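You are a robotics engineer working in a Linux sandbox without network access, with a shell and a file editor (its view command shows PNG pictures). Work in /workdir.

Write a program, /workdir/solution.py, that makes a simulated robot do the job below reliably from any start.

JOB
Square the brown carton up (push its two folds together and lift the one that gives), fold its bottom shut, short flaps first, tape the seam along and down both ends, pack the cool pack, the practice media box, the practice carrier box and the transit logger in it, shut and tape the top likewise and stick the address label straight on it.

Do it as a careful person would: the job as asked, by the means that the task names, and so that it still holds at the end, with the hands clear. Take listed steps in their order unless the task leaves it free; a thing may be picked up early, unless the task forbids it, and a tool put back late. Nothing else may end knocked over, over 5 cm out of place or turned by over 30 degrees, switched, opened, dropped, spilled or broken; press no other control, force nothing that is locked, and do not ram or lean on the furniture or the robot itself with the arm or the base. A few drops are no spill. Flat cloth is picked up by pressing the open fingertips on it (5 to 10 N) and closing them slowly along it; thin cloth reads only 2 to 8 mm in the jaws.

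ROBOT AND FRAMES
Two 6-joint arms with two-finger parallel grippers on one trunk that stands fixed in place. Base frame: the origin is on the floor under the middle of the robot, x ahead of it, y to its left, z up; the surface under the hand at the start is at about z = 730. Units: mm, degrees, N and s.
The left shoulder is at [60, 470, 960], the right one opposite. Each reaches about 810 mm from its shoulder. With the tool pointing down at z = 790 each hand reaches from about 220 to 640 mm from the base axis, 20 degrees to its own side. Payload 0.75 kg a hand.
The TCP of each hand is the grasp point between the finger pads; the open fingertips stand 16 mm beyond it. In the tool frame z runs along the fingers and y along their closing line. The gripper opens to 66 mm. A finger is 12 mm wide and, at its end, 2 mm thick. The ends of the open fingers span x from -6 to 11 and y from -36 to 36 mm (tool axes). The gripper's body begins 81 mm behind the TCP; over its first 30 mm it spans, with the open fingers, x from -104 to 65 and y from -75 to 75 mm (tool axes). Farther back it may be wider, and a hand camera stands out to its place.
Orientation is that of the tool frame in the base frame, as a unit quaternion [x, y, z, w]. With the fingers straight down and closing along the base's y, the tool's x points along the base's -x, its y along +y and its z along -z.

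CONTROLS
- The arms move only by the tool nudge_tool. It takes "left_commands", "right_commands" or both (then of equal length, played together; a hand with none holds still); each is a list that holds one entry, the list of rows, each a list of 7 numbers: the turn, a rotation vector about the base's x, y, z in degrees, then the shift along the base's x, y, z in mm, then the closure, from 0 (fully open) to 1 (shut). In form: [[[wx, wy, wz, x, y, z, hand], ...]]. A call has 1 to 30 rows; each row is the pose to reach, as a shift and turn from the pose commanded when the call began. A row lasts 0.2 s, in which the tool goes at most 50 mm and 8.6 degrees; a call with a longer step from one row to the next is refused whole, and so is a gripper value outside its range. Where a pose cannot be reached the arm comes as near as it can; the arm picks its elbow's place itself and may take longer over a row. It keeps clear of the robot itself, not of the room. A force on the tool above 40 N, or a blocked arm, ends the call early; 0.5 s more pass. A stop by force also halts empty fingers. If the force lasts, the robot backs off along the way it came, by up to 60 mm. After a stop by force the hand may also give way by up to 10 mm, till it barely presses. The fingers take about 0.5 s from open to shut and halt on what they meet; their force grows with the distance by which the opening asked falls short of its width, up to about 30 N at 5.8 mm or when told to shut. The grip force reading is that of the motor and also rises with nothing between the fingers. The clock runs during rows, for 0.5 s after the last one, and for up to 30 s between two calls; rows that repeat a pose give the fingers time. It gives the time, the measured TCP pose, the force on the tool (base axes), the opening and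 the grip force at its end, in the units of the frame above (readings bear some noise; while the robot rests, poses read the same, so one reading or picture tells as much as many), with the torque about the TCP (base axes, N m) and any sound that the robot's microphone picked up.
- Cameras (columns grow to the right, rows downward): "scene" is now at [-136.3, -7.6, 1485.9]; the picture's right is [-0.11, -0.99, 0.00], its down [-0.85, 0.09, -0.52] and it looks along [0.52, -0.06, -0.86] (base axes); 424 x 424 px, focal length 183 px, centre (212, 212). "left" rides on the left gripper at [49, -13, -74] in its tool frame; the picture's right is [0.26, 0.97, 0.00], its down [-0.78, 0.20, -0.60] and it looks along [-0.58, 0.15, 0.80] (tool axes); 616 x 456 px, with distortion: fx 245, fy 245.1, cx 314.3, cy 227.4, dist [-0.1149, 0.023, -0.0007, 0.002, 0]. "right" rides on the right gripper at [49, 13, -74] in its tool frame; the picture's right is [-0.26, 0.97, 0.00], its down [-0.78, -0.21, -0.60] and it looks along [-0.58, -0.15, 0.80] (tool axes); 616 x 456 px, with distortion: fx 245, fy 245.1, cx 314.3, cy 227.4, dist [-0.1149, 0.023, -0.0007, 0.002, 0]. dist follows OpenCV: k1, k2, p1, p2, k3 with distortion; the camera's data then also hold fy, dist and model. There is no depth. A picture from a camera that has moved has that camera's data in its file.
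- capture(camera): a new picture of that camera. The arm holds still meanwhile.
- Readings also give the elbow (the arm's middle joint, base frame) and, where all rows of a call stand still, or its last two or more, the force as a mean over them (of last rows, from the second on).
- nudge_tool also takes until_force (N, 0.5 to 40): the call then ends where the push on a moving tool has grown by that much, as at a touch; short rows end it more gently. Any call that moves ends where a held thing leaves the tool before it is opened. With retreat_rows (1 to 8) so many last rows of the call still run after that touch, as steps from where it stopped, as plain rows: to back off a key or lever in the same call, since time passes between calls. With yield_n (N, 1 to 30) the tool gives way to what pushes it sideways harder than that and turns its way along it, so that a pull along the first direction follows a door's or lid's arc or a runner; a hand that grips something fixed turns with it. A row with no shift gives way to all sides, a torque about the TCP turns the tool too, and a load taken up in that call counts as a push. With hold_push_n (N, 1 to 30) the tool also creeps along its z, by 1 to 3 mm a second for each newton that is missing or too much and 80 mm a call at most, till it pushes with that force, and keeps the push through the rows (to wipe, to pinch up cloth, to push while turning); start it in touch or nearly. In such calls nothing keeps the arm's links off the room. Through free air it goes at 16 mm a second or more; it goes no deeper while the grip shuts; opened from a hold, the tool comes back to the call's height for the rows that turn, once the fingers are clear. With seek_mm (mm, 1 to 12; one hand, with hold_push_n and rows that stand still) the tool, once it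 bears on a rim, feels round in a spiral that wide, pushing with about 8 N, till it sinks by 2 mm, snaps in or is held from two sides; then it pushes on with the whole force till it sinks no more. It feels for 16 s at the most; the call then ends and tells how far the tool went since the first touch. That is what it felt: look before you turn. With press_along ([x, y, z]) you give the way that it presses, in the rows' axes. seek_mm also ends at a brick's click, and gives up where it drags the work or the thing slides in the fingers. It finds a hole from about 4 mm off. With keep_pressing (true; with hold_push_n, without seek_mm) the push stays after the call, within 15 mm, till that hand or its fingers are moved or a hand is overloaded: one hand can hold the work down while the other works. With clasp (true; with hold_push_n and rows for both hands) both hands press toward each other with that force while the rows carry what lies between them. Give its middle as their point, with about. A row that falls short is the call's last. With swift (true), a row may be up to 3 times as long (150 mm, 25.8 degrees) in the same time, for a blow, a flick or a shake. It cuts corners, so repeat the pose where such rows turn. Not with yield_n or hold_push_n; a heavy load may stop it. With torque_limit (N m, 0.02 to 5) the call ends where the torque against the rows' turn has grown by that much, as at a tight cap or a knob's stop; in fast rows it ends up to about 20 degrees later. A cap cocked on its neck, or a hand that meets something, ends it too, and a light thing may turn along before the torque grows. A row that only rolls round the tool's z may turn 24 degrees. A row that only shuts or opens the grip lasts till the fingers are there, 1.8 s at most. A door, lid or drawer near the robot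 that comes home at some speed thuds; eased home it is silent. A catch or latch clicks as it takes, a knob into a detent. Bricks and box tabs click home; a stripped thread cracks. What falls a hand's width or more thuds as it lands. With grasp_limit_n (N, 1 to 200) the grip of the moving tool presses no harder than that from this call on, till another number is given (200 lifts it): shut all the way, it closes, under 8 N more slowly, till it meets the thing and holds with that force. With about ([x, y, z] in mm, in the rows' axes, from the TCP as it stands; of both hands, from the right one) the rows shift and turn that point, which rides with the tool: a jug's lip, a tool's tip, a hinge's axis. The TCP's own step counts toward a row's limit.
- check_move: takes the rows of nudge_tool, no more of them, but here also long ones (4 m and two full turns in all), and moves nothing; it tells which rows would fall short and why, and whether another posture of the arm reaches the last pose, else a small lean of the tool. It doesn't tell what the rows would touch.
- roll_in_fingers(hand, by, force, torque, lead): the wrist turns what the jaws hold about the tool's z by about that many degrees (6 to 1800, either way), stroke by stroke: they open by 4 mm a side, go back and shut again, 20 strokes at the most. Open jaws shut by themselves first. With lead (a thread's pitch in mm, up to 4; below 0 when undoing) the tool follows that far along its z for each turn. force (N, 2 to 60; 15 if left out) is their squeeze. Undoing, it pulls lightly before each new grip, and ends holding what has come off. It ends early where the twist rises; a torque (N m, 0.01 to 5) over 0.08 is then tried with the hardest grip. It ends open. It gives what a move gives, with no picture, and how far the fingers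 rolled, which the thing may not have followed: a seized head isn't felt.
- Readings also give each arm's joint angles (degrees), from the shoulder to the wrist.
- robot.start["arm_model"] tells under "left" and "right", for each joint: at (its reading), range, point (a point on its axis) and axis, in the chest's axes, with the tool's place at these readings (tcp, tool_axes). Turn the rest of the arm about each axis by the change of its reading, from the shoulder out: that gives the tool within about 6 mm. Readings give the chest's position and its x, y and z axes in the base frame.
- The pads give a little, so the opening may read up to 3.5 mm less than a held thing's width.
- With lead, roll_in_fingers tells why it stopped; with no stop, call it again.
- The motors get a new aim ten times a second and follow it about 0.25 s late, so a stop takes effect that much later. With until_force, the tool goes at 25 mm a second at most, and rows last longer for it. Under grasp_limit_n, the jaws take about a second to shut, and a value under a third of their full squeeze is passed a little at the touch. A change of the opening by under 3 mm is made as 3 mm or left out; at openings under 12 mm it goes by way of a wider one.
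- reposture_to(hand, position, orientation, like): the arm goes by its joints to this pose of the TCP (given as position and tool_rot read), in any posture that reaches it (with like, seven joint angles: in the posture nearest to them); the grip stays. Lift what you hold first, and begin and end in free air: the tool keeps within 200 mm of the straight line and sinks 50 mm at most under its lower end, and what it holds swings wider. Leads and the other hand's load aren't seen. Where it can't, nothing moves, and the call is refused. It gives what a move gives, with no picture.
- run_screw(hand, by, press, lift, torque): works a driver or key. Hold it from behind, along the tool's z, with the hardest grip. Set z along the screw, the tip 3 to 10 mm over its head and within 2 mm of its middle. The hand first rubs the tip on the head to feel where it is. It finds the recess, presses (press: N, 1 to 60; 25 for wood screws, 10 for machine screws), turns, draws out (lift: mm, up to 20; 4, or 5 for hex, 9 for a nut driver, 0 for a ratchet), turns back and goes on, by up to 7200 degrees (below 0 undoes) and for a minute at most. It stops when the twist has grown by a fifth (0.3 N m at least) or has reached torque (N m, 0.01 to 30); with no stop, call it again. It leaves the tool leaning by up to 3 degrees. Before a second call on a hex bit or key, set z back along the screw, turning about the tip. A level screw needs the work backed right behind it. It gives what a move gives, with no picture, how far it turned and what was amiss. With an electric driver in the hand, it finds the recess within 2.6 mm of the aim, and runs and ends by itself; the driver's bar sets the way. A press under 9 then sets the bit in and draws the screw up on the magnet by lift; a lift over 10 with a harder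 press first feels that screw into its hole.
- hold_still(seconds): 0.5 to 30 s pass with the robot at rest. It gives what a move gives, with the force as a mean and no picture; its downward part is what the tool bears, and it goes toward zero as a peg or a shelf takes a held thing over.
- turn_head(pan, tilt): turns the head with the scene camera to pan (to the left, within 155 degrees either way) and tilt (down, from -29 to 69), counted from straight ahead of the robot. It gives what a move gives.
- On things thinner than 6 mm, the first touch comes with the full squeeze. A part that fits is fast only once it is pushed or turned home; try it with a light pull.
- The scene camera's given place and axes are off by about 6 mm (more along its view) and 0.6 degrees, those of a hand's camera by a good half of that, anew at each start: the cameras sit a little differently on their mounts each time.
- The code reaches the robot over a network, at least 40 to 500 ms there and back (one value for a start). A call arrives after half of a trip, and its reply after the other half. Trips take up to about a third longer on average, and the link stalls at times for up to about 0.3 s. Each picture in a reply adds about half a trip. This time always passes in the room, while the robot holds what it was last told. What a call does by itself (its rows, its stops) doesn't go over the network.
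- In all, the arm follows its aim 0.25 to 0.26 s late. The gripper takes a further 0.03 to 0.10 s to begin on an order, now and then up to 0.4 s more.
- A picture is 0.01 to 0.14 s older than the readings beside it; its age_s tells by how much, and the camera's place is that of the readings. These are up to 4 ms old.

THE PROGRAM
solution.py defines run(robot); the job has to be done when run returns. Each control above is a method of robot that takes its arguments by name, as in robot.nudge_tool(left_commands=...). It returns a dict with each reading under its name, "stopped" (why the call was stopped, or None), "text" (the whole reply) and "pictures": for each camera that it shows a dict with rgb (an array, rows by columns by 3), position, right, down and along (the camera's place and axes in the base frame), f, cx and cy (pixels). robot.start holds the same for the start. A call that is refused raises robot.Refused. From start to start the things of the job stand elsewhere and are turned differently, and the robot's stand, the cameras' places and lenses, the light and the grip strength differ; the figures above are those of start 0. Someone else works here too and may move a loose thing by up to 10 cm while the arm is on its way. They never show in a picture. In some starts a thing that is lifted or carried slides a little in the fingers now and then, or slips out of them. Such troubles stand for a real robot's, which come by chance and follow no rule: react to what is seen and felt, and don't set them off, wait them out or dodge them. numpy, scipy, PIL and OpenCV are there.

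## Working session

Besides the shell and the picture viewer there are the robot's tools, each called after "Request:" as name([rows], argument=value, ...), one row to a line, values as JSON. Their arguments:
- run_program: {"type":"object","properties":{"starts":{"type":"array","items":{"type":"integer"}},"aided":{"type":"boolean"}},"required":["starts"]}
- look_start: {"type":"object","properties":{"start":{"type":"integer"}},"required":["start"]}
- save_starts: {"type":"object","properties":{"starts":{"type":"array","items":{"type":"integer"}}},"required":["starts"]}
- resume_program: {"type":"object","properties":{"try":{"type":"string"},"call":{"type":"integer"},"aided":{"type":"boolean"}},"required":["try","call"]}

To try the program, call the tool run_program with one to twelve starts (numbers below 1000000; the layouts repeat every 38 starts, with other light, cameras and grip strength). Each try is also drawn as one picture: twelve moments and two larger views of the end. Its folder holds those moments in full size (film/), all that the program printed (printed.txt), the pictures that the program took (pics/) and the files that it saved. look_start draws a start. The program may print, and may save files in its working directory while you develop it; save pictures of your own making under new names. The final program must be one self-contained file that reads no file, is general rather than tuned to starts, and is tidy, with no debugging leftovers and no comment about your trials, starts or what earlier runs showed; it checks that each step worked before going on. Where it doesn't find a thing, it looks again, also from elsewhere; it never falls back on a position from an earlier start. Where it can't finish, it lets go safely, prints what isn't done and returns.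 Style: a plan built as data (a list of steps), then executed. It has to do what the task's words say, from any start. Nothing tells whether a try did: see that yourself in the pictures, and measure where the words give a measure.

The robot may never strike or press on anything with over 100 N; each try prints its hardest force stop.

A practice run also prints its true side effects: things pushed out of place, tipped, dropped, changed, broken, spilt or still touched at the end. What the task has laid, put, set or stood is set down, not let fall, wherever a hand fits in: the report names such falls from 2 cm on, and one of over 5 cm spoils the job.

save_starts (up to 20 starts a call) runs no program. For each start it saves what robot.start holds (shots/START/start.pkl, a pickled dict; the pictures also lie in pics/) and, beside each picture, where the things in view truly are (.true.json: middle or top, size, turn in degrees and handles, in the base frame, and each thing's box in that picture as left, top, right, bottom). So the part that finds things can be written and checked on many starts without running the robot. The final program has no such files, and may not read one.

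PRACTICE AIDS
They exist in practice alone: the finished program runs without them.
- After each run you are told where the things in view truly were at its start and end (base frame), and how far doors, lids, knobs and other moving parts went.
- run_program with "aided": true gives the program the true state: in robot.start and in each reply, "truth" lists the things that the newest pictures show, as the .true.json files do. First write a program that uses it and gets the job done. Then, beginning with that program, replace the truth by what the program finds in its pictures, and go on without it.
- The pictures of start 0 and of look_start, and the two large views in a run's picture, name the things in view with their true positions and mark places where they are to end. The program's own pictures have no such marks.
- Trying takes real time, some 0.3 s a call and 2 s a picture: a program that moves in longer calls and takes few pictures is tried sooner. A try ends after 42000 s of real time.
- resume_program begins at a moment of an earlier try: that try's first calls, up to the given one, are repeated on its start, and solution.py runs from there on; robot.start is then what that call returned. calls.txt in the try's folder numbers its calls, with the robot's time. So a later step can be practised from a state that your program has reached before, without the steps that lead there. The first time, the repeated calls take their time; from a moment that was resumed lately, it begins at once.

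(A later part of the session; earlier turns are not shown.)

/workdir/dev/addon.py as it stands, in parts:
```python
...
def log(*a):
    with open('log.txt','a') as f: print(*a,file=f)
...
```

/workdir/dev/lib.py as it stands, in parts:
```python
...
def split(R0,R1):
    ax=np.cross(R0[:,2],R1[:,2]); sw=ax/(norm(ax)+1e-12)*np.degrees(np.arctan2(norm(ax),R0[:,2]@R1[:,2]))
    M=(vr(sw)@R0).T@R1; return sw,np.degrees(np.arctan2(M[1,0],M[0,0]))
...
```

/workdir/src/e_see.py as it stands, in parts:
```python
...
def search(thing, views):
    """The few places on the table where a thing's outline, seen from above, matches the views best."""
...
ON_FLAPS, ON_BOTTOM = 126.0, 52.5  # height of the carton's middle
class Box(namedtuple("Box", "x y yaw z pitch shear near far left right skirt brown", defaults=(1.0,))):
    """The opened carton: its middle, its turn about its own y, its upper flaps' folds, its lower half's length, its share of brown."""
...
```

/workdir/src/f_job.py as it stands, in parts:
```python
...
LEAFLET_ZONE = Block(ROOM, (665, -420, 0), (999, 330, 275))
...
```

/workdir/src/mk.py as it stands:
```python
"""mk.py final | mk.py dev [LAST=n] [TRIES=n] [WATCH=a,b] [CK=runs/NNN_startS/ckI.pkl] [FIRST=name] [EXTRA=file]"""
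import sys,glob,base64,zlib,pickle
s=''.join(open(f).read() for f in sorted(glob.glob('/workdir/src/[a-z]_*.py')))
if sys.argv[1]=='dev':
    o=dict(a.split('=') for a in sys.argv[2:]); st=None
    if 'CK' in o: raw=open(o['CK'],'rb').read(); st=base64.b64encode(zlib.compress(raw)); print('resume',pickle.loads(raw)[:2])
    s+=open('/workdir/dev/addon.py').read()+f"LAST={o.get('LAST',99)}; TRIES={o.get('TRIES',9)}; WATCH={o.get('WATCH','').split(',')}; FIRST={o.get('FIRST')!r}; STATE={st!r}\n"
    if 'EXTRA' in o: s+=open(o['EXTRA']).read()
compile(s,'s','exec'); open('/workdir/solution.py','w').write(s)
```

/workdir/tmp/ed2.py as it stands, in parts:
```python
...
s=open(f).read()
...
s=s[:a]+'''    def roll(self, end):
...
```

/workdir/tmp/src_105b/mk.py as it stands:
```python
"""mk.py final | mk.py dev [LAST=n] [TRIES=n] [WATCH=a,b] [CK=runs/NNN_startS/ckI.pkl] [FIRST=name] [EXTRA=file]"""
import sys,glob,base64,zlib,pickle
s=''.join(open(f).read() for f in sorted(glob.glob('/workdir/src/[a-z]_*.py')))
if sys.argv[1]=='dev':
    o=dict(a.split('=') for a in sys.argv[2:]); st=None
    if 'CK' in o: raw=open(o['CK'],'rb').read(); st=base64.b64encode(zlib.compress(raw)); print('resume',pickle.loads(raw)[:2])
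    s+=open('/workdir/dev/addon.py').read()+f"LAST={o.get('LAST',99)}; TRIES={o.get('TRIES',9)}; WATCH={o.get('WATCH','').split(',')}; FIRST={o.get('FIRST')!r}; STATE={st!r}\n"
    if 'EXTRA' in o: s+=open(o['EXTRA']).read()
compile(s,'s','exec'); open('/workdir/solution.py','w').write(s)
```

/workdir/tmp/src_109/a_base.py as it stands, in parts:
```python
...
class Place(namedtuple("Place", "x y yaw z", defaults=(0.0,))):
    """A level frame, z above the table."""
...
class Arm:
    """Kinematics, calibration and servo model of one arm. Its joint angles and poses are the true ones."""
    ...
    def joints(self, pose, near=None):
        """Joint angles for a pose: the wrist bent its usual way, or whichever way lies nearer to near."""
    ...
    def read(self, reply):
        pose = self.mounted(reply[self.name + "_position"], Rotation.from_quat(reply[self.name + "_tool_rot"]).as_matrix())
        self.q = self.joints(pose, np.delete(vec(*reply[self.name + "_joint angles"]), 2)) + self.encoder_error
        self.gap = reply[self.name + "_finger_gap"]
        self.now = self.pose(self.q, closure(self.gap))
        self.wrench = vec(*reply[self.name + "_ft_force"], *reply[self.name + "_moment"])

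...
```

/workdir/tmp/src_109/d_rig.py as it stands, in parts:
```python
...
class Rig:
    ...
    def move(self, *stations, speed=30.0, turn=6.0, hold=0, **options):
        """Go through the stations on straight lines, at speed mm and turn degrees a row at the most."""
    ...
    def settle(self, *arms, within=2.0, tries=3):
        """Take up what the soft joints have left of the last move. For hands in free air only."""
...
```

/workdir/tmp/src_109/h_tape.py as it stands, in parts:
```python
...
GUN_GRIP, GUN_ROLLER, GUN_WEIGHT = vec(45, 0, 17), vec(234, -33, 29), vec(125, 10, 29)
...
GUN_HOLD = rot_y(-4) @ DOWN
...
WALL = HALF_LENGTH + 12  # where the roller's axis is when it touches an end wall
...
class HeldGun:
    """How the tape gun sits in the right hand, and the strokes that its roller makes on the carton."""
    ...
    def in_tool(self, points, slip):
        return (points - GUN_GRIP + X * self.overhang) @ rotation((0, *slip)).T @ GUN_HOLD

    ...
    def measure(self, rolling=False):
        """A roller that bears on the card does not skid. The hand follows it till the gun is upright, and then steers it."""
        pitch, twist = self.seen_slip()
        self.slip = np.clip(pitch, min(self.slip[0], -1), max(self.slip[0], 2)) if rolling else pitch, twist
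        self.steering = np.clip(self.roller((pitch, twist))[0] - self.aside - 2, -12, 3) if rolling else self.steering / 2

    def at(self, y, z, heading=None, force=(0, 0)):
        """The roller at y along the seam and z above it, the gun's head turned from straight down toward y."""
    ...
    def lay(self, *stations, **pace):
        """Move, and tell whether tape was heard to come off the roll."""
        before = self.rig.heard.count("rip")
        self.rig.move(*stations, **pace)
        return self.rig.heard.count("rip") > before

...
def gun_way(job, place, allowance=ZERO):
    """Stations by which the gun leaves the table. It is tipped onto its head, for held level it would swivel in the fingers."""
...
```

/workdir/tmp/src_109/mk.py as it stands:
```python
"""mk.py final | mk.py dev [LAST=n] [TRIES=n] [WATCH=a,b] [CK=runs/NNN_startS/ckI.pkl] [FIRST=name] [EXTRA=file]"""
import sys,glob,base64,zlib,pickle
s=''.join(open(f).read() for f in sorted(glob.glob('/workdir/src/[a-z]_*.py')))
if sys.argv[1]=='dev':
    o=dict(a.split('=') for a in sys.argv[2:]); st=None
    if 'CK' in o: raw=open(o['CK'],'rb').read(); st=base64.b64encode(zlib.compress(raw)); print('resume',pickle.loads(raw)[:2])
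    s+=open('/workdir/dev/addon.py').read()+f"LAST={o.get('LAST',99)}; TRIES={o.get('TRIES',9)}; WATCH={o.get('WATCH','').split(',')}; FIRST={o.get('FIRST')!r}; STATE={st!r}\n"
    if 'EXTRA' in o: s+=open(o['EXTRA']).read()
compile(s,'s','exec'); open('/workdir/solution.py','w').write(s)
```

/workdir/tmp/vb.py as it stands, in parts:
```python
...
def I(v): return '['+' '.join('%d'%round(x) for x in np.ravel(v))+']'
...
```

Request:
resume_program(try="109_start119", call=195, aided=true)

```text
start 119: the program ran to its end; ended at 368 s after 84 calls; force stops 0; side effects: course carton back bottom is still touched; course carton front bottom is still touched; course gun is still touched; picture: runs/110_start119/film.png
truly, at the start (base frame, mm): brown carton middle [395.0, 20.0, 732.0], turned -128.0 degrees; cool pack middle [336.0, 263.0, 742.0], turned 77.0 degrees; brown carton inside top [360.0, 47.0, 808.0], turned -128.0 degrees; practice media box middle [299.0, 378.0, 749.0], turned -179.0 degrees; practice carrier box middle [446.0, 400.0, 743.0], turned 143.0 degrees; transit logger middle [549.0, 200.0, 739.0], turned 53.0 degrees; address label middle [340.0, -515.0, 806.0], turned -71.0 degrees; brown carton back wall middle [304.0, -99.0, 741.0], turned to 178.0 degrees (shut 90.0, open 0.0); brown carton left wall middle [417.0, 47.0, 738.0], turned to 2.0 degrees (shut 90.0, open 0.0); brown carton back bottom flap middle [233.0, -45.0, 741.0], turned to 0.0 degrees (shut 90.0, open 0.0); brown carton back top flap middle [374.0, -153.0, 741.0], turned to 0.0 degrees (shut 90.0, open 0.0); brown carton front bottom flap middle [325.0, 74.0, 732.0], turned to 0.0 degrees (shut 90.0, open 0.0); brown carton front top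 flap middle [466.0, -35.0, 732.0], turned to 0.0 degrees (shut 90.0, open 0.0); brown carton left bottom flap middle [349.0, 99.0, 738.0], turned to 0.0 degrees (shut 90.0, open 0.0); brown carton left top flap middle [484.0, -4.0, 738.0], turned to 0.0 degrees (shut 90.0, open 0.0); blue tape gun middle [441.0, -334.0, 759.0], turned 3.0 degrees
truly, at the end (base frame, mm): brown carton middle [333.0, -141.0, 856.0], turned -69.0 degrees; cool pack middle [573.0, 381.0, 742.0], turned -89.0 degrees; brown carton inside top [404.0, -113.0, 901.0], turned -69.0 degrees; practice media box middle [299.0, 378.0, 749.0], turned -179.0 degrees; practice carrier box middle [446.0, 400.0, 743.0], turned 143.0 degrees; transit logger middle [549.0, 262.0, 739.0], turned 0.0 degrees; address label middle [340.0, -515.0, 806.0], turned -71.0 degrees; brown carton left bottom flap middle [378.0, -47.0, 903.0], turned to 90.0 degrees (shut 90.0, open 0.0); brown carton left wall middle [365.0, -11.0, 856.0], turned to 88.1 degrees (shut 90.0, open 0.0); brown carton front bottom flap middle [368.0, -127.0, 907.0], turned to 90.3 degrees (shut 90.0, open 0.0); blue tape gun middle [438.0, -247.0, 1046.0], turned -46.0 degrees; brown carton back bottom flap middle [442.0, -103.0, 907.0], turned to 90.3 degrees (shut 90.0, open 0.0); brown carton back wall middle [478.0, -90.0, 856.0], turned to 91.9 degrees (shut 90.0, open 0.0); brown carton right bottom flap middle [433.0, -184.0, 903.0], turned to 90.0 degrees (shut 90.0, open 0.0); brown carton left top flap middle [365.0, -11.0, 772.0], turned to 0.0 degrees (shut 90.0, open 0.0); brown carton front top flap middle [333.0, -141.0, 768.0], turned to 0.2 degrees (shut 90.0, open 0.0)
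truly, parts that move: brown carton back wall turns from 90 (shut) to 0 (open) degrees: 178 at the start, 45 to 178 on the way, 91.9 at the end; brown carton left wall turns from 90 (shut) to 0 (open) degrees: 2 at the start, 2 to 135 on the way, 88.1 at the end; brown carton back bottom flap turns from 90 (shut) to 0 (open) degrees: 0 at the start, -0.5 to 90.3 on the way, 90.3 at the end; brown carton back top flap turns from 90 (shut) to 0 (open) degrees: 0 at the start, -0.9 to 3.8 on the way, 0.7 at the end; brown carton front bottom flap turns from 90 (shut) to 0 (open) degrees: 0 at the start, 0 to 90.3 on the way, 90.3 at the end; brown carton front top flap turns from 90 (shut) to 0 (open) degrees: 0 at the start, -2.1 to 3 on the way, 0.2 at the end; brown carton left bottom flap turns from 90 (shut) to 0 (open) degrees: 0 at the start, 0 to 108.5 on the way, 90 at the end; brown carton left top flap turns from 90 (shut) to 0 (open) degrees: 0 at the start, 0 to 0 on the way, 0 at the end
```

```bash
cd /workdir && sed -n '/heading 3/,$p' runs/110_start119/log.txt | sed -E 's/l\[[^r]*r\[/r[/; s/ p90.*//' | cut -c1-170; grep "  gun" runs/110_start119/log.txt | head -3
```

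```text
heading 3
246 346 m up_the_end:2264 r[12 -178 153]e[1 0 5]g19  roller[3 -140 -45] R[10 -133 -41]w[7 1] T[405 -116 21 126]
248 347 s up_the_end:2265 r[12 -178 149]e[1 -1 1]g19  roller[2 -143 -49] 
  gun [4.1 2.3] [10 8 -14] T[9 -1 14 7 1]
250 349 m up_the_end:2268 r[11 -159 146]e[-1 1 -2]g19  roller[0 -128 -53] R[8 -124 -50]w[7 1] T[405 -116 21 126]
252 350 m up_the_end:2268 r[11 -155 146]e[-1 4 -2]g19  roller[-1 -125 -53] R[7 -125 -51]w[8 3] T[405 -116 21 126]
254 351 m up_the_end:2268 r[10 -149 144]e[-1 10 -3]g20  roller[-4 -117 -54] R[6 -124 -55]w[8 4] T[405 -116 21 126]
256 352 m up_the_end:2270 r[10 -148 157]e[-1 12 -5]g20  roller[-4 -115 -41] R[6 -125 -42]w[8 5] T[405 -116 21 126]
258 354 m up_the_end:2270 r[10 -147 171]e[-1 13 -5]g20  roller[-6 -113 -27] R[5 -124 -28]w[8 6] T[405 -116 21 126]
260 356 m up_the_end:2270 r[10 -147 184]e[-2 13 -5]g20  roller[-6 -113 -14] R[2 -123 -14]w[8 5] T[405 -116 21 126]
heading -10
262 357 m up_the_end:2264 r[14 -134 149]e[-1 -1 -2]g19  roller[-3 -142 -52] R[10 -136 -52]w[9 1] T[405 -116 21 126]
264 358 s up_the_end:2265 r[15 -132 149]e[0 1 -2]g19  roller[0 -142 -52] 
  gun [6.4 2. ] [9 7 -22] T[11 -1 14 9 1]
266 361 m up_the_end:2268 r[8 -116 148]e[0 0 -2]g19  roller[-1 -129 -52] R[4 -124 -52]w[9 1] T[405 -116 21 126]
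268 362 m up_the_end:2268 r[8 -114 149]e[0 2 -1]g19  roller[0 -127 -51] R[5 -125 -51]w[9 2] T[405 -116 21 126]
270 363 m up_the_end:2268 r[8 -111 149]e[0 5 -1]g19  roller[0 -124 -51] R[4 -124 -51]w[9 2] T[405 -116 21 126]
272 364 m up_the_end:2268 r[8 -107 150]e[0 9 -1]g20  roller[-1 -118 -51] R[3 -126 -51]w[9 4] T[405 -116 21 126]
274 365 m up_the_end:2270 r[6 -104 162]e[-2 11 -3]g20 rip roller[-3 -116 -38] R[1 -124 -39]w[9 5] T[405 -116 21 126]
276 367 m up_the_end:2270 r[6 -102 176]e[-2 14 -3]g20  roller[-4 -113 -25] R[1 -124 -25]w[9 5] T[405 -116 21 126]
278 368 m up_the_end:2270 r[7 -102 189]e[-1 13 -3]g20  roller[-3 -113 -11] R[1 -124 -11]w[9 5] T[405 -116 21 126]
  gun [-0.5 -0.5] [0 -2 2] T[6 1 15 0 -2]
  gun [4.2 2.3] [10 8 -14] T[9 -2 14 7 1]
  gun [4.1 2.3] [10 8 -14] T[9 -1 14 7 1]
```

```bash
cd /workdir && cat > tmp/x1.py <<'E'

def up_the_end(self, attempt):
    global HEADINGS
    for hd,ramp in ((-20,0),(-28,0),(-10,1.2),(-20,1.2)):
        HEADINGS=(-114,-100, -25, 60, 88, 108, 119), (hd,3, -5, -15, -24, -32, -38)
        log('heading',hd,ramp)
        self.rig.move(self.at(-WALL - 16, -48), speed=12, turn=3)
        self.rig.settle(self.arm, within=3, tries=2)
        self.measure()
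        for f in (5,7):
            self.rig.move(self.at(2 - WALL, -48, force=(f, 0)), speed=3)
        for k,z in enumerate((-36,-22,-8)):
            self.lay(self.at(2 - WALL, z, force=(8+ramp*k, 0)), speed=4)
        self.rig.move(self.at(-WALL - 16, -8), self.at(-WALL - 110, 20), speed=12, turn=3)
    raise SystemExit
HeldGun.up_the_end=up_the_end
_run=run
def run(robot):
    try: _run(robot)
    except SystemExit: pass
E
python3 src/mk.py dev CK=runs/109_start119/ck7.pkl WATCH=up_the_end EXTRA=tmp/x1.py
```

```text
resume ('tape the bottom', 195)
```

Request:
resume_program(try="109_start119", call=195, aided=true)

```text
start 119: the program ran to its end; ended at 598 s after 262 calls; force stops 0; side effects: none; picture: runs/111_start119/film.png
truly, at the start (base frame, mm): brown carton middle [395.0, 20.0, 732.0], turned -128.0 degrees; cool pack middle [336.0, 263.0, 742.0], turned 77.0 degrees; brown carton inside top [360.0, 47.0, 808.0], turned -128.0 degrees; practice media box middle [299.0, 378.0, 749.0], turned -179.0 degrees; practice carrier box middle [446.0, 400.0, 743.0], turned 143.0 degrees; transit logger middle [549.0, 200.0, 739.0], turned 53.0 degrees; address label middle [340.0, -515.0, 806.0], turned -71.0 degrees; brown carton back wall middle [304.0, -99.0, 741.0], turned to 178.0 degrees (shut 90.0, open 0.0); brown carton left wall middle [417.0, 47.0, 738.0], turned to 2.0 degrees (shut 90.0, open 0.0); brown carton back bottom flap middle [233.0, -45.0, 741.0], turned to 0.0 degrees (shut 90.0, open 0.0); brown carton back top flap middle [374.0, -153.0, 741.0], turned to 0.0 degrees (shut 90.0, open 0.0); brown carton front bottom flap middle [325.0, 74.0, 732.0], turned to 0.0 degrees (shut 90.0, open 0.0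); brown carton front top flap middle [466.0, -35.0, 732.0], turned to 0.0 degrees (shut 90.0, open 0.0); brown carton left bottom flap middle [349.0, 99.0, 738.0], turned to 0.0 degrees (shut 90.0, open 0.0); brown carton left top flap middle [484.0, -4.0, 738.0], turned to 0.0 degrees (shut 90.0, open 0.0); blue tape gun middle [441.0, -334.0, 759.0], turned 3.0 degrees
truly, at the end (base frame, mm): brown carton middle [485.0, -241.0, 856.0], turned -43.0 degrees; cool pack middle [573.0, 381.0, 742.0], turned -89.0 degrees; brown carton inside top [538.0, -185.0, 901.0], turned -43.0 degrees; practice media box middle [299.0, 378.0, 749.0], turned -179.0 degrees; practice carrier box middle [446.0, 400.0, 743.0], turned 143.0 degrees; transit logger middle [549.0, 262.0, 739.0], turned 0.0 degrees; address label middle [340.0, -515.0, 806.0], turned -71.0 degrees; brown carton front bottom flap middle [506.0, -219.0, 930.0], turned to 52.4 degrees (shut 90.0, open 0.0); brown carton right bottom flap middle [592.0, -235.0, 905.0], turned to 87.4 degrees (shut 90.0, open 0.0); brown carton right wall middle [620.0, -261.0, 856.0], turned to 89.6 degrees (shut 90.0, open 0.0); brown carton left bottom flap middle [484.0, -135.0, 905.0], turned to 87.4 degrees (shut 90.0, open 0.0); brown carton left wall middle [457.0, -109.0, 856.0], turned to 89.6 degrees (shut 90.0, open 0.0); brown carton back bottom flap middle [570.0, -151.0, 931.0], turned to 52.1 degrees (shut 90.0, open 0.0); brown carton right top flap middle [620.0, -262.0, 772.0], turned to -0.1 degrees (shut 90.0, open 0.0); blue tape gun middle [449.0, -338.0, 759.0], turned 3.0 degrees; brown carton front top flap middle [486.0, -240.0, 768.0], turned to 1.0 degrees (shut 90.0, open 0.0)
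truly, parts that move: brown carton back wall turns from 90 (shut) to 0 (open) degrees: 178 at the start, 90.4 to 178 on the way, 90.4 at the end; brown carton left wall turns from 90 (shut) to 0 (open) degrees: 2 at the start, 2 to 89.6 on the way, 89.6 at the end; brown carton back bottom flap turns from 90 (shut) to 0 (open) degrees: 0 at the start, 0 to 90.3 on the way, 52.1 at the end; brown carton back top flap turns from 90 (shut) to 0 (open) degrees: 0 at the start, 0 to 2.1 on the way, 2 at the end; brown carton front bottom flap turns from 90 (shut) to 0 (open) degrees: 0 at the start, 0 to 90.3 on the way, 52.4 at the end; brown carton front top flap turns from 90 (shut) to 0 (open) degrees: 0 at the start, -0.1 to 1 on the way, 1 at the end; brown carton left bottom flap turns from 90 (shut) to 0 (open) degrees: 0 at the start, 0 to 90 on the way, 87.4 at the end; brown carton left top flap turns from 90 (shut) to 0 (open) degrees: 0 at the start, 0 to 0 on the way, 0 at the end
tape the bottom: a pose was out of reach
tape the bottom: things keep moving
tape the bottom: things keep moving
tape the bottom: things keep moving
tape the bottom: things keep moving
GAVE UP at 7
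```

```bash
cd /workdir && sed -n '/heading/,$p' runs/111_start119/log.txt | sed -E 's/l\[[^r]*r\[/r[/; s/ p90.*//; s/up_the_end:[0-9]*//' | cut -c1-170
```

```text
heading -20 0
245 345 m  r[16 -104 150]e[0 0 4]g20  roller[3 -139 -45] R[10 -132 -45]w[7 -1] T[404 -115 20 126]
247 346 s  r[15 -103 144]e[0 0 -2]g20  roller[-2 -141 -50] 
  gun [4.8 1.5] [6 5 -16] T[6 0 11 7 0]
249 349 m  r[14 -86 145]e[0 -2 -1]g20  roller[-2 -130 -47] R[6 -128 -47]w[7 1] T[404 -115 20 126]
251 350 m  r[14 -82 145]e[0 2 -1]g20  roller[-2 -126 -48] R[5 -133 -46]w[7 3] T[404 -115 20 126]
253 351 m  r[13 -76 156]e[-2 8 -1]g20  roller[-4 -119 -36] R[4 -127 -34]w[7 4] T[404 -115 20 126]
255 352 m  r[12 -73 170]e[-2 12 -1]g20  roller[-3 -113 -23] R[8 -123 -21]w[8 5] T[404 -115 20 126]
257 354 m  r[11 -70 183]e[-3 14 -3]g20 rip roller[-5 -113 -10] R[5 -124 -8]w[8 5] T[404 -115 20 126]
259 357 m  r[14 -197 212]e[0 -1 -2]g20 snap roller[-2 -237 19] R[9 -232 17]w[8 0] T[404 -115 20 126]
heading -28 0
261 360 m  r[15 -77 137]e[-1 0 -1]g20  roller[-2 -141 -49] R[11 -137 -52]w[9 0] T[404 -115 20 126]
262 360 s  r[15 -77 137]e[-1 0 -1]g20  roller[-2 -141 -49] 
  gun [7.1 1.1] [6 4 -24] T[8 0 12 9 0]
264 363 m  r[13 -62 139]e[1 -3 0]g20  roller[-1 -132 -45] R[7 -136 -46]w[10 2] T[404 -115 20 126]
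266 364 m  r[12 -58 138]e[0 1 0]g20  roller[-1 -129 -46] R[5 -136 -44]w[9 4] T[404 -115 20 126]
268 365 m  r[10 -52 150]e[-1 7 -1]g20  roller[-1 -120 -35] R[6 -132 -33]w[10 5] T[404 -115 20 126]
270 367 m  r[9 -48 165]e[-2 11 0]g20  roller[-2 -114 -21] R[7 -125 -19]w[10 5] T[404 -115 20 126]
272 368 m  r[9 -46 176]e[-3 13 -2]g20 rip roller[-4 -112 -9] R[6 -124 -7]w[10 5] T[404 -115 20 126]
274 372 m  r[12 -171 206]e[0 0 0]g20 snap roller[0 -236 20] R[10 -228 14]w[11 -1] T[404 -115 20 126]
heading -10 1.2
276 373 m  r[8 -138 149]e[0 -1 0]g20  roller[0 -144 -48] R[9 -134 -51]w[10 -1] T[404 -115 20 126]
277 373 s  r[8 -138 149]e[0 -1 0]g20  roller[0 -144 -48] 
  gun [  9.2 -11.7] [-6 -39 -31] T[11 -2 12 10 -1]
279 376 m  r[4 -148 144]e[-1 15 -1]g20  roller[-3 -104 -47] R[-3 -136 -56]w[10 -2] T[404 -115 20 126]
281 377 m  r[3 -141 143]e[-2 22 -2]g20  roller[-6 -94 -48] R[-5 -127 -56]w[10 -1] T[404 -115 20 126]
283 378 m  r[3 -139 155]e[-2 24 -2]g20  roller[-6 -90 -35] R[-4 -123 -45]w[11 -1] T[404 -115 20 126]
285 380 m  r[2 -136 168]e[-3 27 -2]g20  roller[-9 -89 -22] R[-8 -124 -32]w[10 -1] T[404 -115 20 126]
287 381 m  r[1 -135 182]e[-4 28 -3]g20  roller[-11 -88 -9] R[-10 -122 -19]w[10 -1] T[404 -115 20 126]
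  SHORT 289 right hand arm can: row 10 (row 10: joint 4 at its end (1 is at the shoulder); short by 7.0 mm and 1.0 degrees)
  SHORT 291 right hand arm can: row 1 (row 1: joint 4 at its end (1 is at the shoulder); short by 9.0 mm and 4.0 degrees)
292 387 m withdraw:1719 r[5 -243 204]e[0 6 0]g20  roller[-3 -216 9] 
  SHORT 293 right hand arm can: row 1 (row 1: joint 4 at its end (1 is at the shoulder); short by 6.0 mm and 2.0 degrees)
!! a pose was out of reach
297 404 m let_go:2086 r[4 -236 196]e[-1 6 -6]g19  roller[-13 -239 0] 
298 405 m let_go:2087 r[-19 -237 208]e[1 4 -6]g19  roller[-34 -239 12] 
299 407 m let_go:2088 r[-28 -264 211]e[0 -1 -4]g19  roller[-40 -240 15] 
302 424 t put_gun_back:1778 r[-213 -314 343]e[1 -1 -9]g19  roller[-18 -324 355] 
305 432 t put_gun_back:1783 r[-262 -149 120]e[6 2 -13]g19  roller[-231 -241 -51] 
  SHORT 306 right hand arm can: row 1 (row 1: joint 5 at its end (1 is at the shoulder); short by 4.0 mm and 2.0 degrees)
308 435 s put_gun_back:1784 r[-262 -145 118]e[7 5 -14]g19  roller[-226 -231 -55] 
310 444 m put_gun_back:1785 r[-124 -214 -108]e[-3 0 3]g19  roller[24 -337 -142] 
311 445 m set_down:1094 r[-100 -219 -161]e[-2 -1 1]g19  roller[52 -342 -169] 
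313 447 s set_down:1095 r[-100 -217 -163]e[-2 1 -1]g19b[0 -4 8 9 -3 -6]  roller[51 -341 -169] 
314 448 m set_down:1097 r[-100 -218 -174]e[-2 0 1]g19b[0 -4 8 9 -3 -6]  roller[50 -343 -179] 
315 449 m set_down:1100 r[-103 -219 -178]e[-5 0 -2]g38b[0 -4 8 9 -3 -6]  
316 451 m set_down:1101 r[-103 -218 -103]e[-5 1 -2]g38b[0 -4 8 9 -3 -6]  
317 457 t let_go:2095 r[-174 -313 70]e[-2 2 -3]  
  box [514 -176 3 126] s-10 [90 90 90 90] 0.94 T[538 -186 47 126]
321 464 t inspect:1421 r[-1 -186 58]e[-1 -1 1]  
  box [536 -187 6 126] s-10 [75 95 48 48] 0.93 T[538 -186 47 126]
  box [536 -187 6 126] s-10 [59 33 48 48] 0.93 T[538 -186 47 126]
326 472 t slide_box:1379 r[-30 -169 46]e[1 -1 -2]  
  box [532 -185 -6 126] s-10 [75 90 48 48] 0.99 T[538 -186 47 126]
329 472 m slide_box:1379 r[10 -172 46]e[1 0 -2]  
330 474 t slide_box:1379 r[-29 -168 47]e[1 0 -1]  
  box [524 -174 -14 126] s-10 [75 90 48 48] 0.99 T[538 -186 47 126]
334 476 t slide_box:1379 r[-31 -168 48]e[0 0 0]  
  box [523 -175 -14 126] s-10 [75 90 48 48] 0.99 T[538 -186 47 126]
338 478 t slide_box:1379 r[-31 -167 49]e[0 1 1]  
  box [524 -173 -14 126] s-10 [75 90 48 48] 0.99 T[538 -186 47 126]
342 480 t slide_box:1379 r[-31 -168 50]e[0 0 2]  
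  box [524 -173 -12 126] s-10 [75 90 48 48] 0.98 T[538 -186 47 126]
!! things keep moving
346 481 m let_go:2086 r[-36 -167 50]e[0 0 1]  
347 482 m let_go:2087 r[-44 -188 67]e[-2 1 -2]  
348 484 m let_go:2088 r[-38 -212 86]e[-2 1 -1]  
349 488 t let_go:2095 r[-105 -329 73]e[0 0 0]  
  box [512 -186 5 126] s-2 [75 90 48 48] 0.94 T[538 -186 47 126]
353 494 t inspect:1421 r[-1 -185 57]e[-1 0 0]  
  box [536 -188 13 126] s-2 [71 78 48 47] 0.94 T[538 -186 47 126]
  box [536 -188 13 126] s-2 [66 76 48 47] 0.94 T[538 -186 47 126]
358 503 t slide_box:1379 r[-7 -170 46]e[0 0 -2]  
  box [532 -192 19 126] s-2 [71 78 48 47] 0.98 T[538 -186 47 126]
362 505 m slide_box:1379 r[-8 -137 -21]e[-2 1 1]  
  box [529 -197 33 126] s-2 [71 78 48 47] 0.93 T[538 -186 47 126]
366 507 m slide_box:1379 r[-54 -154 45]e[1 0 -3]  
367 509 t slide_box:1379 r[-56 -133 41]e[0 1 1]  
  box [531 -189 43 126] s-2 [71 78 48 47] 0.94 T[538 -186 47 126]
371 512 t slide_box:1379 r[-85 -95 28]e[4 -1 -5]  
  box [540 -185 47 126] s-2 [71 78 48 47] 0.95 T[538 -186 47 126]
375 514 t slide_box:1379 r[-94 -73 24]e[10 -1 -6]  
  box [541 -185 47 126] s-2 [71 78 48 47] 0.95 T[537 -185 47 126]
379 515 t slide_box:1379 r[-96 -72 21]e[10 -1 -10]  
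  box [538 -186 46 126] s-2 [71 78 48 47] 0.95 T[537 -185 47 126]
!! things keep moving
383 517 m let_go:2086 r[-95 -75 20]e[-2 0 -1]  
384 518 m let_go:2087 r[-99 -87 41]e[-5 10 1]  
385 520 m let_go:2088 r[-106 -101 75]e[6 13 -11]  
386 525 t let_go:2095 r[-337 -65 73]e[-2 1 0]  
  box [541 -190 45 126] s-1 [71 78 48 47] 0.98 T[538 -186 47 126]
390 532 t inspect:1421 r[-85 -75 48]e[27 -4 0]  
  box [539 -186 47 126] s-1 [55 83 90 77] 0.98 T[538 -186 47 126]
  box [539 -186 47 126] s-1 [54 55 90 77] 0.98 T[538 -186 47 126]
394 538 t slide_box:1379 r[-94 -75 28]e[10 -3 -3]  
  box [537 -186 47 126] s-1 [54 55 90 77] 0.98 T[538 -186 47 126]
398 540 t slide_box:1379 r[-93 -76 23]e[9 -2 -8]  
  box [538 -187 47 126] s-1 [54 55 90 77] 0.98 T[538 -186 47 126]
402 542 t slide_box:1379 r[-94 -73 22]e[9 -1 -9]  
  box [539 -187 47 126] s-1 [54 55 90 77] 0.98 T[538 -186 47 126]
406 544 t slide_box:1379 r[-95 -73 21]e[8 -1 -10]  
  box [538 -187 47 126] s-1 [54 55 90 77] 0.98 T[538 -186 47 126]
410 545 t slide_box:1379 r[-96 -73 20]e[8 -1 -10]  
  box [538 -187 47 126] s-1 [54 55 90 77] 0.98 T[538 -186 47 126]
!! things keep moving
414 547 m let_go:2086 r[-101 -71 20]e[-5 2 0]  
415 548 m let_go:2087 r[-102 -85 38]e[-5 10 -2]  
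416 550 m let_go:2088 r[-110 -99 76]e[5 13 -11]  
418 558 t let_go:2095 r[-338 -61 74]e[-3 1 1]  
  box [538 -183 46 126] s2 [54 55 90 77] 0.98 T[538 -186 47 126]
422 565 t inspect:1421 r[-89 -74 45]e[25 -3 -3]  
  box [538 -187 47 126] s2 [54 55 92 89] 0.99 T[538 -186 47 126]
  box [538 -187 47 126] s2 [55 54 92 89] 0.98 T[538 -186 47 126]
426 571 t slide_box:1379 r[-93 -65 24]e[14 -3 -5]  
  box [538 -189 46 126] s2 [54 55 90 89] 0.98 T[538 -186 47 126]
430 573 t slide_box:1379 r[-91 -68 27]e[14 -2 -3]  
  box [537 -189 46 126] s2 [54 55 90 89] 0.98 T[538 -186 47 126]
434 575 t slide_box:1379 r[-91 -68 25]e[13 -1 -5]  
  box [537 -189 45 126] s2 [54 55 90 89] 0.98 T[538 -186 47 126]
438 576 t slide_box:1379 r[-91 -69 21]e[11 2 -9]  
  box [537 -189 46 126] s2 [54 55 90 89] 0.98 T[538 -186 47 126]
442 578 t slide_box:1379 r[-92 -69 21]e[10 1 -9]  
  box [538 -189 46 126] s2 [54 55 90 89] 0.98 T[538 -186 47 126]
!! things keep moving
446 580 m let_go:2086 r[-100 -65 18]e[-6 3 -2]  
447 581 m let_go:2087 r[-99 -79 34]e[-5 11 -5]  
448 583 m let_go:2088 r[-107 -94 75]e[5 13 -11]  
450 591 t let_go:2095 r[-338 -64 71]e[-6 2 -2]  
  box [538 -187 44 126] s2 [54 55 90 89] 0.98 T[538 -186 47 126]
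454 597 t inspect:1421 r[-90 -79 44]e[20 -2 -4]  
  box [538 -187 47 126] s2 [54 55 91 75] 0.99 T[538 -186 47 126]
  box [538 -187 47 126] s2 [54 54 91 75] 0.98 T[538 -186 47 126]
```

```bash
cd /workdir && cat > dev/ue2.py <<'E'
import glob,re,sys
rows=[]
for r in sys.argv[1:]:
  for f in sorted(glob.glob('/workdir/runs/%s_start*/log.txt'%r)):
    L=open(f).read().split('\n'); step=''; seen=False
    for i,l in enumerate(L):
        if l.startswith('=='): step=l.split()[1]
        if l.startswith('  box') and 'T[' in l: m=re.search(r'box \[(.*?)\].*T\[(.*?)\] p\S+ r\S+ s(\S+)',l); est=int(m[1].split()[2]); ty=int(m[2].split()[2]); sh=int(m[3])
        if l.startswith('  gun') and 'T[' in l: g=list(map(int,l.split('T[')[1].strip(']').split())); seen=False
        if ' s up_the_end' in l and not seen:
            seen=True; M=[re.search(r'r\[[^]]*\]e\[([^]]*)\]g(\d+)(.*) roller\[(.*)\]',x) for x in L[i+1:i+3]]
            if all(M): rows.append((int(M[1][1].split()[1]),int(M[0][1].split()[1]),f.split('/')[3].replace('_start','.')+'/'+step,'yaw',ty-min(est,17),'sh',sh,'p',g[3],'z',M[0][4].split()[2],'rips',M[0][3].count('rip'),M[1][3].count('rip')))
from collections import defaultdict
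T=defaultdict(list)
for r in rows: T[r[0]].append(f"{r[-2]}{r[-1]}(y{r[4]+r[6]},p{r[8]})")
for k in sorted(T): print(k,*sorted(T[k]))
E
python3 dev/ue2.py 103 105 107 109
```

```text
7 12(y-2,p1) 12(y3,p12)
8 12(y0,p0) 12(y0,p1) 12(y0,p2) 12(y0,p6) 12(y1,p6) 12(y1,p6) 12(y2,p6) 12(y2,p6) 12(y3,p12) 12(y3,p2) 12(y4,p5)
9 10(y0,p7) 11(y0,p6) 11(y0,p7) 11(y1,p7) 12(y0,p4) 12(y0,p7) 12(y0,p7) 12(y0,p8) 12(y1,p-5) 12(y1,p10) 12(y1,p5) 12(y1,p7) 12(y2,p6) 12(y2,p7) 12(y2,p7) 12(y2,p8) 12(y5,p4) 13(y0,p5) 13(y3,p6) 22(y0,p6)
10 10(y-2,p2) 11(y-1,p3) 11(y2,p6) 11(y2,p7) 11(y3,p7) 12(y-1,p2) 12(y-2,p8) 12(y0,p3) 12(y0,p6) 12(y1,p6) 12(y1,p7) 12(y1,p7) 12(y1,p8) 12(y2,p6) 12(y3,p0) 12(y3,p5) 12(y3,p7) 12(y3,p8)
11 01(y1,p3) 01(y3,p10) 10(y0,p-3) 11(y-1,p4) 11(y0,p6) 12(y0,p5) 12(y0,p5) 12(y1,p7) 12(y1,p7) 12(y2,p4) 12(y2,p7) 12(y2,p7) 12(y3,p5) 12(y5,p7) 13(y3,p7)
12 00(y0,p-1) 00(y2,p2) 02(y1,p8) 10(y0,p-1) 10(y0,p8) 11(y0,p7) 11(y1,p10) 11(y3,p4) 12(y-1,p0) 12(y-1,p6) 12(y0,p1) 12(y0,p6) 12(y2,p6)
13 00(y3,p8) 10(y0,p1) 11(y2,p-2) 11(y4,p1) 12(y-1,p0)
14 11(y0,p-11) 12(y0,p8) 12(y1,p5) 12(y1,p7) 12(y2,p-3)
15 12(y1,p4)
18 00(y3,p25)
```

```bash
cd /workdir && cat > tmp/x1.py <<'E'

def up_the_end(self, attempt):
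    global HEADINGS
    def head(hd):
        global HEADINGS
        HEADINGS=(-114,-100, -25, 60, 88, 108, 119), (hd,3, -5, -15, -24, -32, -38)
    for hd,kind in ((-5,'ramp'),(-5,'zig'),(-5,'plain'),(3,'zig'),(3,'ramp'),(-5,'fast')):
        head(hd)
        log('heading',hd,kind)
        self.rig.move(self.at(-WALL - 16, -48), speed=12, turn=3)
        self.rig.settle(self.arm, within=3, tries=2)
        if kind=='plain':
            self.rig.move(self.at(2 - WALL, -48, force=(8, 0)), speed=3)
            self.lay(self.at(2 - WALL, -8, force=(8, 0)), speed=4)
        else:
            self.rig.move(self.at(2 - WALL, -48, force=(3, 0)), speed=3)
        if kind=='ramp': self.lay(self.at(2 - WALL, -48, force=(7, 0)),self.at(2 - WALL, -8, force=(12, 0)), speed=4)
        if kind=='fast': self.lay(self.at(2 - WALL, -48, force=(7, 0)),self.at(2 - WALL, -8, force=(12, 0)), speed=12)
        if kind=='zig':
            for z in (-48,-34,-20):
                self.lay(*(self.at(2 - WALL, z+dz, force=(f, 0)) for dz,f in ((0,9),(1,9.5),(5,3),(7,3),(7,9),(8,9.5),(12,3),(14,3))), speed=12)
        head(-12)
        self.rig.move(self.at(-WALL - 16, -8), self.at(-WALL - 100, 20), speed=12, turn=3)
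    raise SystemExit
HeldGun.up_the_end=up_the_end
_run=run
def run(robot):
    try: _run(robot)
    except SystemExit: pass
def recover(job): raise SystemExit
E
python3 src/mk.py dev CK=runs/109_start119/ck7.pkl WATCH=up_the_end EXTRA=tmp/x1.py
```

```text
resume ('tape the bottom', 195)
```

Request:
resume_program(try="109_start119", call=195, aided=true)

```text
start 119: the program ran to its end; ended at 416 s after 107 calls; force stops 0; side effects: course carton back bottom is still touched; course carton front bottom is still touched; course gun is still touched; picture: runs/112_start119/film.png
truly, at the start (base frame, mm): brown carton middle [395.0, 20.0, 732.0], turned -128.0 degrees; cool pack middle [336.0, 263.0, 742.0], turned 77.0 degrees; brown carton inside top [360.0, 47.0, 808.0], turned -128.0 degrees; practice media box middle [299.0, 378.0, 749.0], turned -179.0 degrees; practice carrier box middle [446.0, 400.0, 743.0], turned 143.0 degrees; transit logger middle [549.0, 200.0, 739.0], turned 53.0 degrees; address label middle [340.0, -515.0, 806.0], turned -71.0 degrees; brown carton back wall middle [304.0, -99.0, 741.0], turned to 178.0 degrees (shut 90.0, open 0.0); brown carton left wall middle [417.0, 47.0, 738.0], turned to 2.0 degrees (shut 90.0, open 0.0); brown carton back bottom flap middle [233.0, -45.0, 741.0], turned to 0.0 degrees (shut 90.0, open 0.0); brown carton back top flap middle [374.0, -153.0, 741.0], turned to 0.0 degrees (shut 90.0, open 0.0); brown carton front bottom flap middle [325.0, 74.0, 732.0], turned to 0.0 degrees (shut 90.0, open 0.0); brown carton front top flap middle [466.0, -35.0, 732.0], turned to 0.0 degrees (shut 90.0, open 0.0); brown carton left bottom flap middle [349.0, 99.0, 738.0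], turned to 0.0 degrees (shut 90.0, open 0.0); brown carton left top flap middle [484.0, -4.0, 738.0], turned to 0.0 degrees (shut 90.0, open 0.0); blue tape gun middle [441.0, -334.0, 759.0], turned 3.0 degrees
truly, at the end (base frame, mm): brown carton middle [333.0, -139.0, 856.0], turned -69.0 degrees; cool pack middle [573.0, 381.0, 742.0], turned -89.0 degrees; brown carton inside top [405.0, -112.0, 901.0], turned -69.0 degrees; practice media box middle [299.0, 378.0, 749.0], turned -179.0 degrees; practice carrier box middle [446.0, 400.0, 743.0], turned 143.0 degrees; transit logger middle [549.0, 262.0, 739.0], turned 0.0 degrees; address label middle [340.0, -515.0, 806.0], turned -71.0 degrees; brown carton left bottom flap middle [379.0, -45.0, 903.0], turned to 90.0 degrees (shut 90.0, open 0.0); brown carton left wall middle [367.0, -9.0, 856.0], turned to 88.2 degrees (shut 90.0, open 0.0); brown carton front bottom flap middle [369.0, -125.0, 907.0], turned to 90.3 degrees (shut 90.0, open 0.0); brown carton back bottom flap middle [443.0, -102.0, 907.0], turned to 90.3 degrees (shut 90.0, open 0.0); blue tape gun middle [489.0, -344.0, 1051.0], turned -36.0 degrees; brown carton back wall middle [479.0, -89.0, 856.0], turned to 91.8 degrees (shut 90.0, open 0.0); brown carton left top flap middle [367.0, -9.0, 772.0], turned to 0.0 degrees (shut 90.0, open 0.0); brown carton front top flap middle [333.0, -139.0, 768.0], turned to 0.3 degrees (shut 90.0, open 0.0); brown carton right top flap middle [445.0, -219.0, 772.0], turned to -0.1 degrees (shut 90.0, open 0.0)
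truly, parts that move: brown carton back wall turns from 90 (shut) to 0 (open) degrees: 178 at the start, 91.7 to 178 on the way, 91.8 at the end; brown carton left wall turns from 90 (shut) to 0 (open) degrees: 2 at the start, 2 to 88.3 on the way, 88.2 at the end; brown carton back bottom flap turns from 90 (shut) to 0 (open) degrees: 0 at the start, 0 to 90.3 on the way, 90.3 at the end; brown carton back top flap turns from 90 (shut) to 0 (open) degrees: 0 at the start, 0 to 1.3 on the way, 1.3 at the end; brown carton front bottom flap turns from 90 (shut) to 0 (open) degrees: 0 at the start, 0 to 90.3 on the way, 90.3 at the end; brown carton front top flap turns from 90 (shut) to 0 (open) degrees: 0 at the start, 0 to 0.9 on the way, 0.3 at the end; brown carton left bottom flap turns from 90 (shut) to 0 (open) degrees: 0 at the start, 0 to 90 on the way, 90 at the end; brown carton left top flap turns from 90 (shut) to 0 (open) degrees: 0 at the start, 0 to 0 on the way, 0 at the end
```

```bash
cd /workdir && grep "  gun" runs/112_start119/log.txt | head -2; sed -n '/heading/,$p' runs/112_start119/log.txt | grep -v " s up" | sed -E 's/^[0-9]+ [0-9]+ m //; s/l\[[^r]*r\[[^]]*\]//; s/ T\[.*//; s/up_the_end:[0-9]*//' | cut -c1-120 | head -60
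```

```text
  gun [-0.2  0. ] [0 0 1] T[8 1 14 0 0]
  gun [2. 2.] [10 7 -7] T[9 -1 13 5 1]
heading -5 ramp
 e[1 1 5]g19  roller[3 -139 -43] R[12 -132 -41]w[5 0]
 e[0 0 0]g19  roller[0 -129 -49] R[9 -123 -46]w[5 0]
 e[-3 22 -3]g22 rip, rip roller[-5 -99 -11] R[9 -123 -11]w[7 9]
 e[0 1 0]g19 snap roller[0 -226 20] R[14 -219 18]w[7 0]
heading -5 zig
 e[0 1 0]g19  roller[1 -140 -48] R[16 -134 -49]w[7 1]
 e[0 1 0]g19  roller[0 -128 -48] R[15 -122 -50]w[7 1]
 e[-1 5 -2]g20 rip roller[-2 -119 -35] R[19 -123 -40]w[9 3]
 e[-1 5 -2]g20 rip roller[-3 -121 -22] R[18 -124 -28]w[9 3]
 e[0 5 -2]g20  roller[-2 -120 -8] R[22 -123 -16]w[10 3]
 e[0 1 -1]g19 snap roller[0 -225 19] R[25 -219 11]w[10 0]
heading -5 plain
 e[0 1 0]g19  roller[1 -141 -48] R[26 -136 -56]w[10 0]
 e[-1 10 0]g20  roller[-2 -118 -48] R[23 -124 -57]w[10 4]
 e[-2 14 -3]g20  roller[-5 -113 -11] R[17 -124 -21]w[9 5]
 e[0 0 -1]g19  roller[0 -226 19] R[23 -222 7]w[9 0]
heading 3 zig
 e[1 0 0]g19  roller[1 -141 -48] R[24 -135 -57]w[9 0]
 e[0 1 -1]g19  roller[0 -127 -50] R[24 -124 -60]w[10 1]
 e[0 6 -2]g20  roller[-2 -119 -36] R[21 -123 -49]w[9 3]
 e[-1 6 -3]g20  roller[-3 -118 -23] R[22 -123 -38]w[10 4]
 e[-1 4 -1]g20  roller[-2 -121 -8] R[24 -124 -25]w[10 3]
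 e[0 0 -2]g19  roller[-1 -225 18] R[27 -222 2]w[10 0]
heading 3 ramp
 e[0 1 0]g19  roller[1 -140 -48] R[27 -132 -64]w[10 0]
 e[0 3 -1]g19  roller[0 -127 -50] R[26 -124 -67]w[10 2]
 e[-3 23 -3]g22  roller[-7 -100 -11] R[20 -124 -33]w[10 9]
 e[1 1 -2]g19  roller[-1 -224 18] R[27 -222 -2]w[10 1]
heading -5 fast
 e[1 1 0]g19  roller[1 -141 -48] R[28 -135 -67]w[10 0]
 e[0 2 -1]g19  roller[0 -125 -49] R[27 -123 -70]w[10 1]
 e[-4 24 -3]g21 rip roller[-7 -98 -11] R[19 -125 -33]w[10 8]
 e[0 -1 -1]g19 snap roller[0 -226 19] R[24 -226 -4]w[9 1]
```

```bash
cd /workdir && for f in runs/109_start*/log.txt runs/107_start*/log.txt; do grep -H -B2 SHORT $f | sed -E 's/runs.//; s/.log.txt//; s/l\[[^r]*r\[/r[/; s/\(1 is at the shoulder\)//' | cut -c1-150; done | head -40
```

```text
109_start122-249 428 t put_gun_back:1777 r[-196 -323 350]e[3 0 0]g18  roller[9 -316 308] 
109_start122-  gun [-2.6  1.3] [16 5 9] T[12 -1 20 1 0]
109_start122:  SHORT 251 right hand arm can: row 22 (row 22: joint 5 at its end ; short by 8.0 mm and 4.0 degrees)
--
109_start122-  gun [-2.5  0.9] [16 3 9] T[13 -2 20 2 0]
109_start122-259 454 t put_gun_back:1782 r[-293 -156 120]e[6 4 -13]g18  roller[-205 -223 -60] 
109_start122:  SHORT 260 right hand arm can: row 1 (row 1: joint 5 at its end ; short by 10.0 mm and 2.0 degrees)
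--
109_start122-768 1363 t put_gun_back:1777 r[-204 -320 426]e[-1 0 2]g18  roller[-13 -277 380] 
109_start122-  gun [-11.6   1.8] [-1 6 39] T[9 -3 21 -7 0]
109_start122:  SHORT 770 right hand arm can: row 27 (row 27: joint 5 at its end ; short by 10.0 mm and 4.0 degrees)
--
109_start122-  gun [-11.6   1.8] [-1 6 39] T[9 -2 21 -6 0]
109_start122-778 1392 t put_gun_back:1782 r[-298 -156 189]e[2 1 -7]g18  roller[-191 -227 33] 
109_start122:  SHORT 779 right hand arm can: row 1 (row 1: joint 5 at its end ; short by 5.0 mm and 2.0 degrees)
109_start78-363 502 t put_gun_back:1777 r[-223 -312 356]e[0 2 3]g22  roller[-34 -294 328] 
109_start78-  gun [2.2 0.8] [-2 3 -7] T[-1 2 8 2 0]
109_start78:  SHORT 365 right hand arm can: row 26 (row 26: joint 5 at its end ; short by 7.0 mm and 4.0 degrees)
--
109_start78-  gun [2.2 1.3] [-1 4 -7] T[0 2 8 2 1]
109_start78-373 528 t put_gun_back:1782 r[-330 -223 109]e[1 0 -9]g22  roller[-265 -282 -61] 
109_start78:  SHORT 374 right hand arm can: row 1 (row 1: joint 5 at its end ; short by 4.0 mm and 1.0 degrees)
109_start88-311 474 t put_gun_back:1777 r[-210 -317 354]e[0 -1 3]g19  roller[-15 -314 320] 
109_start88-  gun [2.1 1.5] [6 5 -7] T[6 0 14 4 0]
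109_start88:  SHORT 313 right hand arm can: row 28 (row 28: joint 5 at its end ; short by 8.0 mm and 4.0 degrees)
--
109_start88-  gun [17.2  1.4] [1 5 -58] T[13 1 16 24 -1]
109_start88-321 501 t put_gun_back:1782 r[-272 -199 111]e[10 2 -21]g19  roller[-239 -245 -75] 
109_start88:  SHORT 322 right hand arm can: row 1 (row 1: joint 5 at its end ; short by 10.0 mm and 2.0 degrees)
--
109_start88-  gun [-2.1  1.9] [4 6 7] T[7 0 17 1 0]
109_start88-659 1027 t put_gun_back:1782 r[-320 -181 187]e[3 1 -8]g19  roller[-240 -244 16] 
109_start88:  SHORT 660 right hand arm can: row 1 (row 1: joint 5 at its end ; short by 6.0 mm and 2.0 degrees)
107_start92-235 331 m grip_gun:1737 r[-185 -302 -174]e[-2 0 0]g20  
107_start92-  gun [-0.8 -0.5] [0 -2 2] T[-2 1 11 -1 -1]
107_start92:  SHORT 238 right hand arm can: row 10 (row 10: joint 5 at its end ; short by 5.0 mm and 0.0 degrees)
```

```bash
cd /workdir && cat > tmp/g3.py <<'E'
exec(open('/workdir/tmp/vb.py').read())
import types
arm=Arm('right'); job=types.SimpleNamespace(rig=types.SimpleNamespace(right=arm),obstacles=lambda but:[LEAFLET_ZONE]); job.box=Box(404,-118,21,ON_FLAPS,0,0,90,90,90,90,50)
gun=HeldGun(job)
for home in (Place(346,-358,4),Place(344,-420,20),Place(340,-330,-20)):
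  for oh,sl in ((-16,0),(0,0),(12,0),(8,10)):
    gun.overhang=oh; head = gun.in_tool(GUN_ROLLER + X * 16, (sl, 0))
    way=gun_way(job,home,head - (GUN_ROLLER - GUN_GRIP) @ GUN_HOLD)
    print(home.y,oh,sl,I([arm.joints(w[arm])[4] for w in way]),I(arm.joints(way[-2][arm])),I(arm.joints(way[-1][arm])),I(way[-1][arm].p))
E
python3 tmp/g3.py; grep -h "^frame" runs/10[579]_start*/log.txt | grep -o "tape gun\[[^]]*\]" | sort -u | tr '\n' ' '
```

```text
-358 -16 0 [41 55 67 79 89 98 106 113 118 122] [15 30 98 16 118 13] [19 5 118 21 122 19] [195 -358 1015]
-358 0 0 [40 54 67 79 89 99 107 114 120 124] [15 28 98 16 120 14] [20 3 117 22 124 21] [190 -358 1030]
-358 12 0 [39 53 67 79 90 99 108 115 121 126] [15 26 99 16 121 14] [20 1 117 23 126 22] [186 -358 1042]
-358 8 10 [47 61 74 86 96 106 114 121 127 130] [14 31 88 16 127 15] [18 7 108 22 130 21] [223 -358 1048]
-420 -16 0 [39 53 66 78 89 98 106 113 118 124] [7 29 101 7 118 6] [9 3 121 10 124 9] [195 -420 1015]
-420 0 0 [38 53 66 78 89 99 107 114 120 126] [7 26 102 7 120 6] [9 0 121 10 126 10] [190 -420 1030]
-420 12 0 [37 52 66 78 89 99 108 115 121 128] [7 24 102 7 121 6] [9 -1 120 11 128 10] [186 -420 1042]
-420 8 10 [45 60 73 85 96 106 114 121 127 131] [6 29 92 7 127 7] [8 4 112 10 131 10] [223 -420 1048]
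-330 -16 0 [40 53 65 76 87 96 105 112 119 121] [18 32 95 19 119 17] [24 7 115 26 121 23] [195 -330 1015]
-330 0 0 [39 52 64 76 87 97 106 113 120 123] [18 29 96 20 120 17] [24 5 115 27 123 25] [190 -330 1030]
-330 12 0 [38 51 64 76 87 98 106 114 121 125] [19 27 97 20 121 18] [24 3 115 28 125 26] [186 -330 1042]
-330 8 10 [46 59 72 83 94 104 113 120 127 129] [17 32 86 20 127 19] [22 8 106 26 129 26] [223 -330 1048]
tape gun[311 -372 10] tape gun[314 -469 10] tape gun[337 -380 19] tape gun[338 -380 18] tape gun[341 -410 14] tape gun[342 -410 14] tape gun[349 -358 2] tape gun[349 -358 3] tape gun[349 -396 8] tape gun[350 -357 0] tape gun[350 -395 8] tape gun[351 -356 1] tape gun[353 -452 10] tape gun[353 -452 9] tape gun[353 -454 10] tape gun[354 -427 9] tape gun[355 -331 -6] tape gun[355 -426 9] tape gun[356 -331 -7] tape gun[356 -332 -6] tape gun[358 -390 1] tape gun[359 -392 1] tape gun[360 -443 -6] tape gun[361 -458 -2] tape gun[361 -459 -2] tape gun[362 -374 10] tape gun[372 -398 2] tape gun[402 -419 24] tape gun[405 -364 6] tape gun[405 -450 6] tape gun[406 -364 5] tape gun[419 -403 17] tape gun[419 -404 17] 
```

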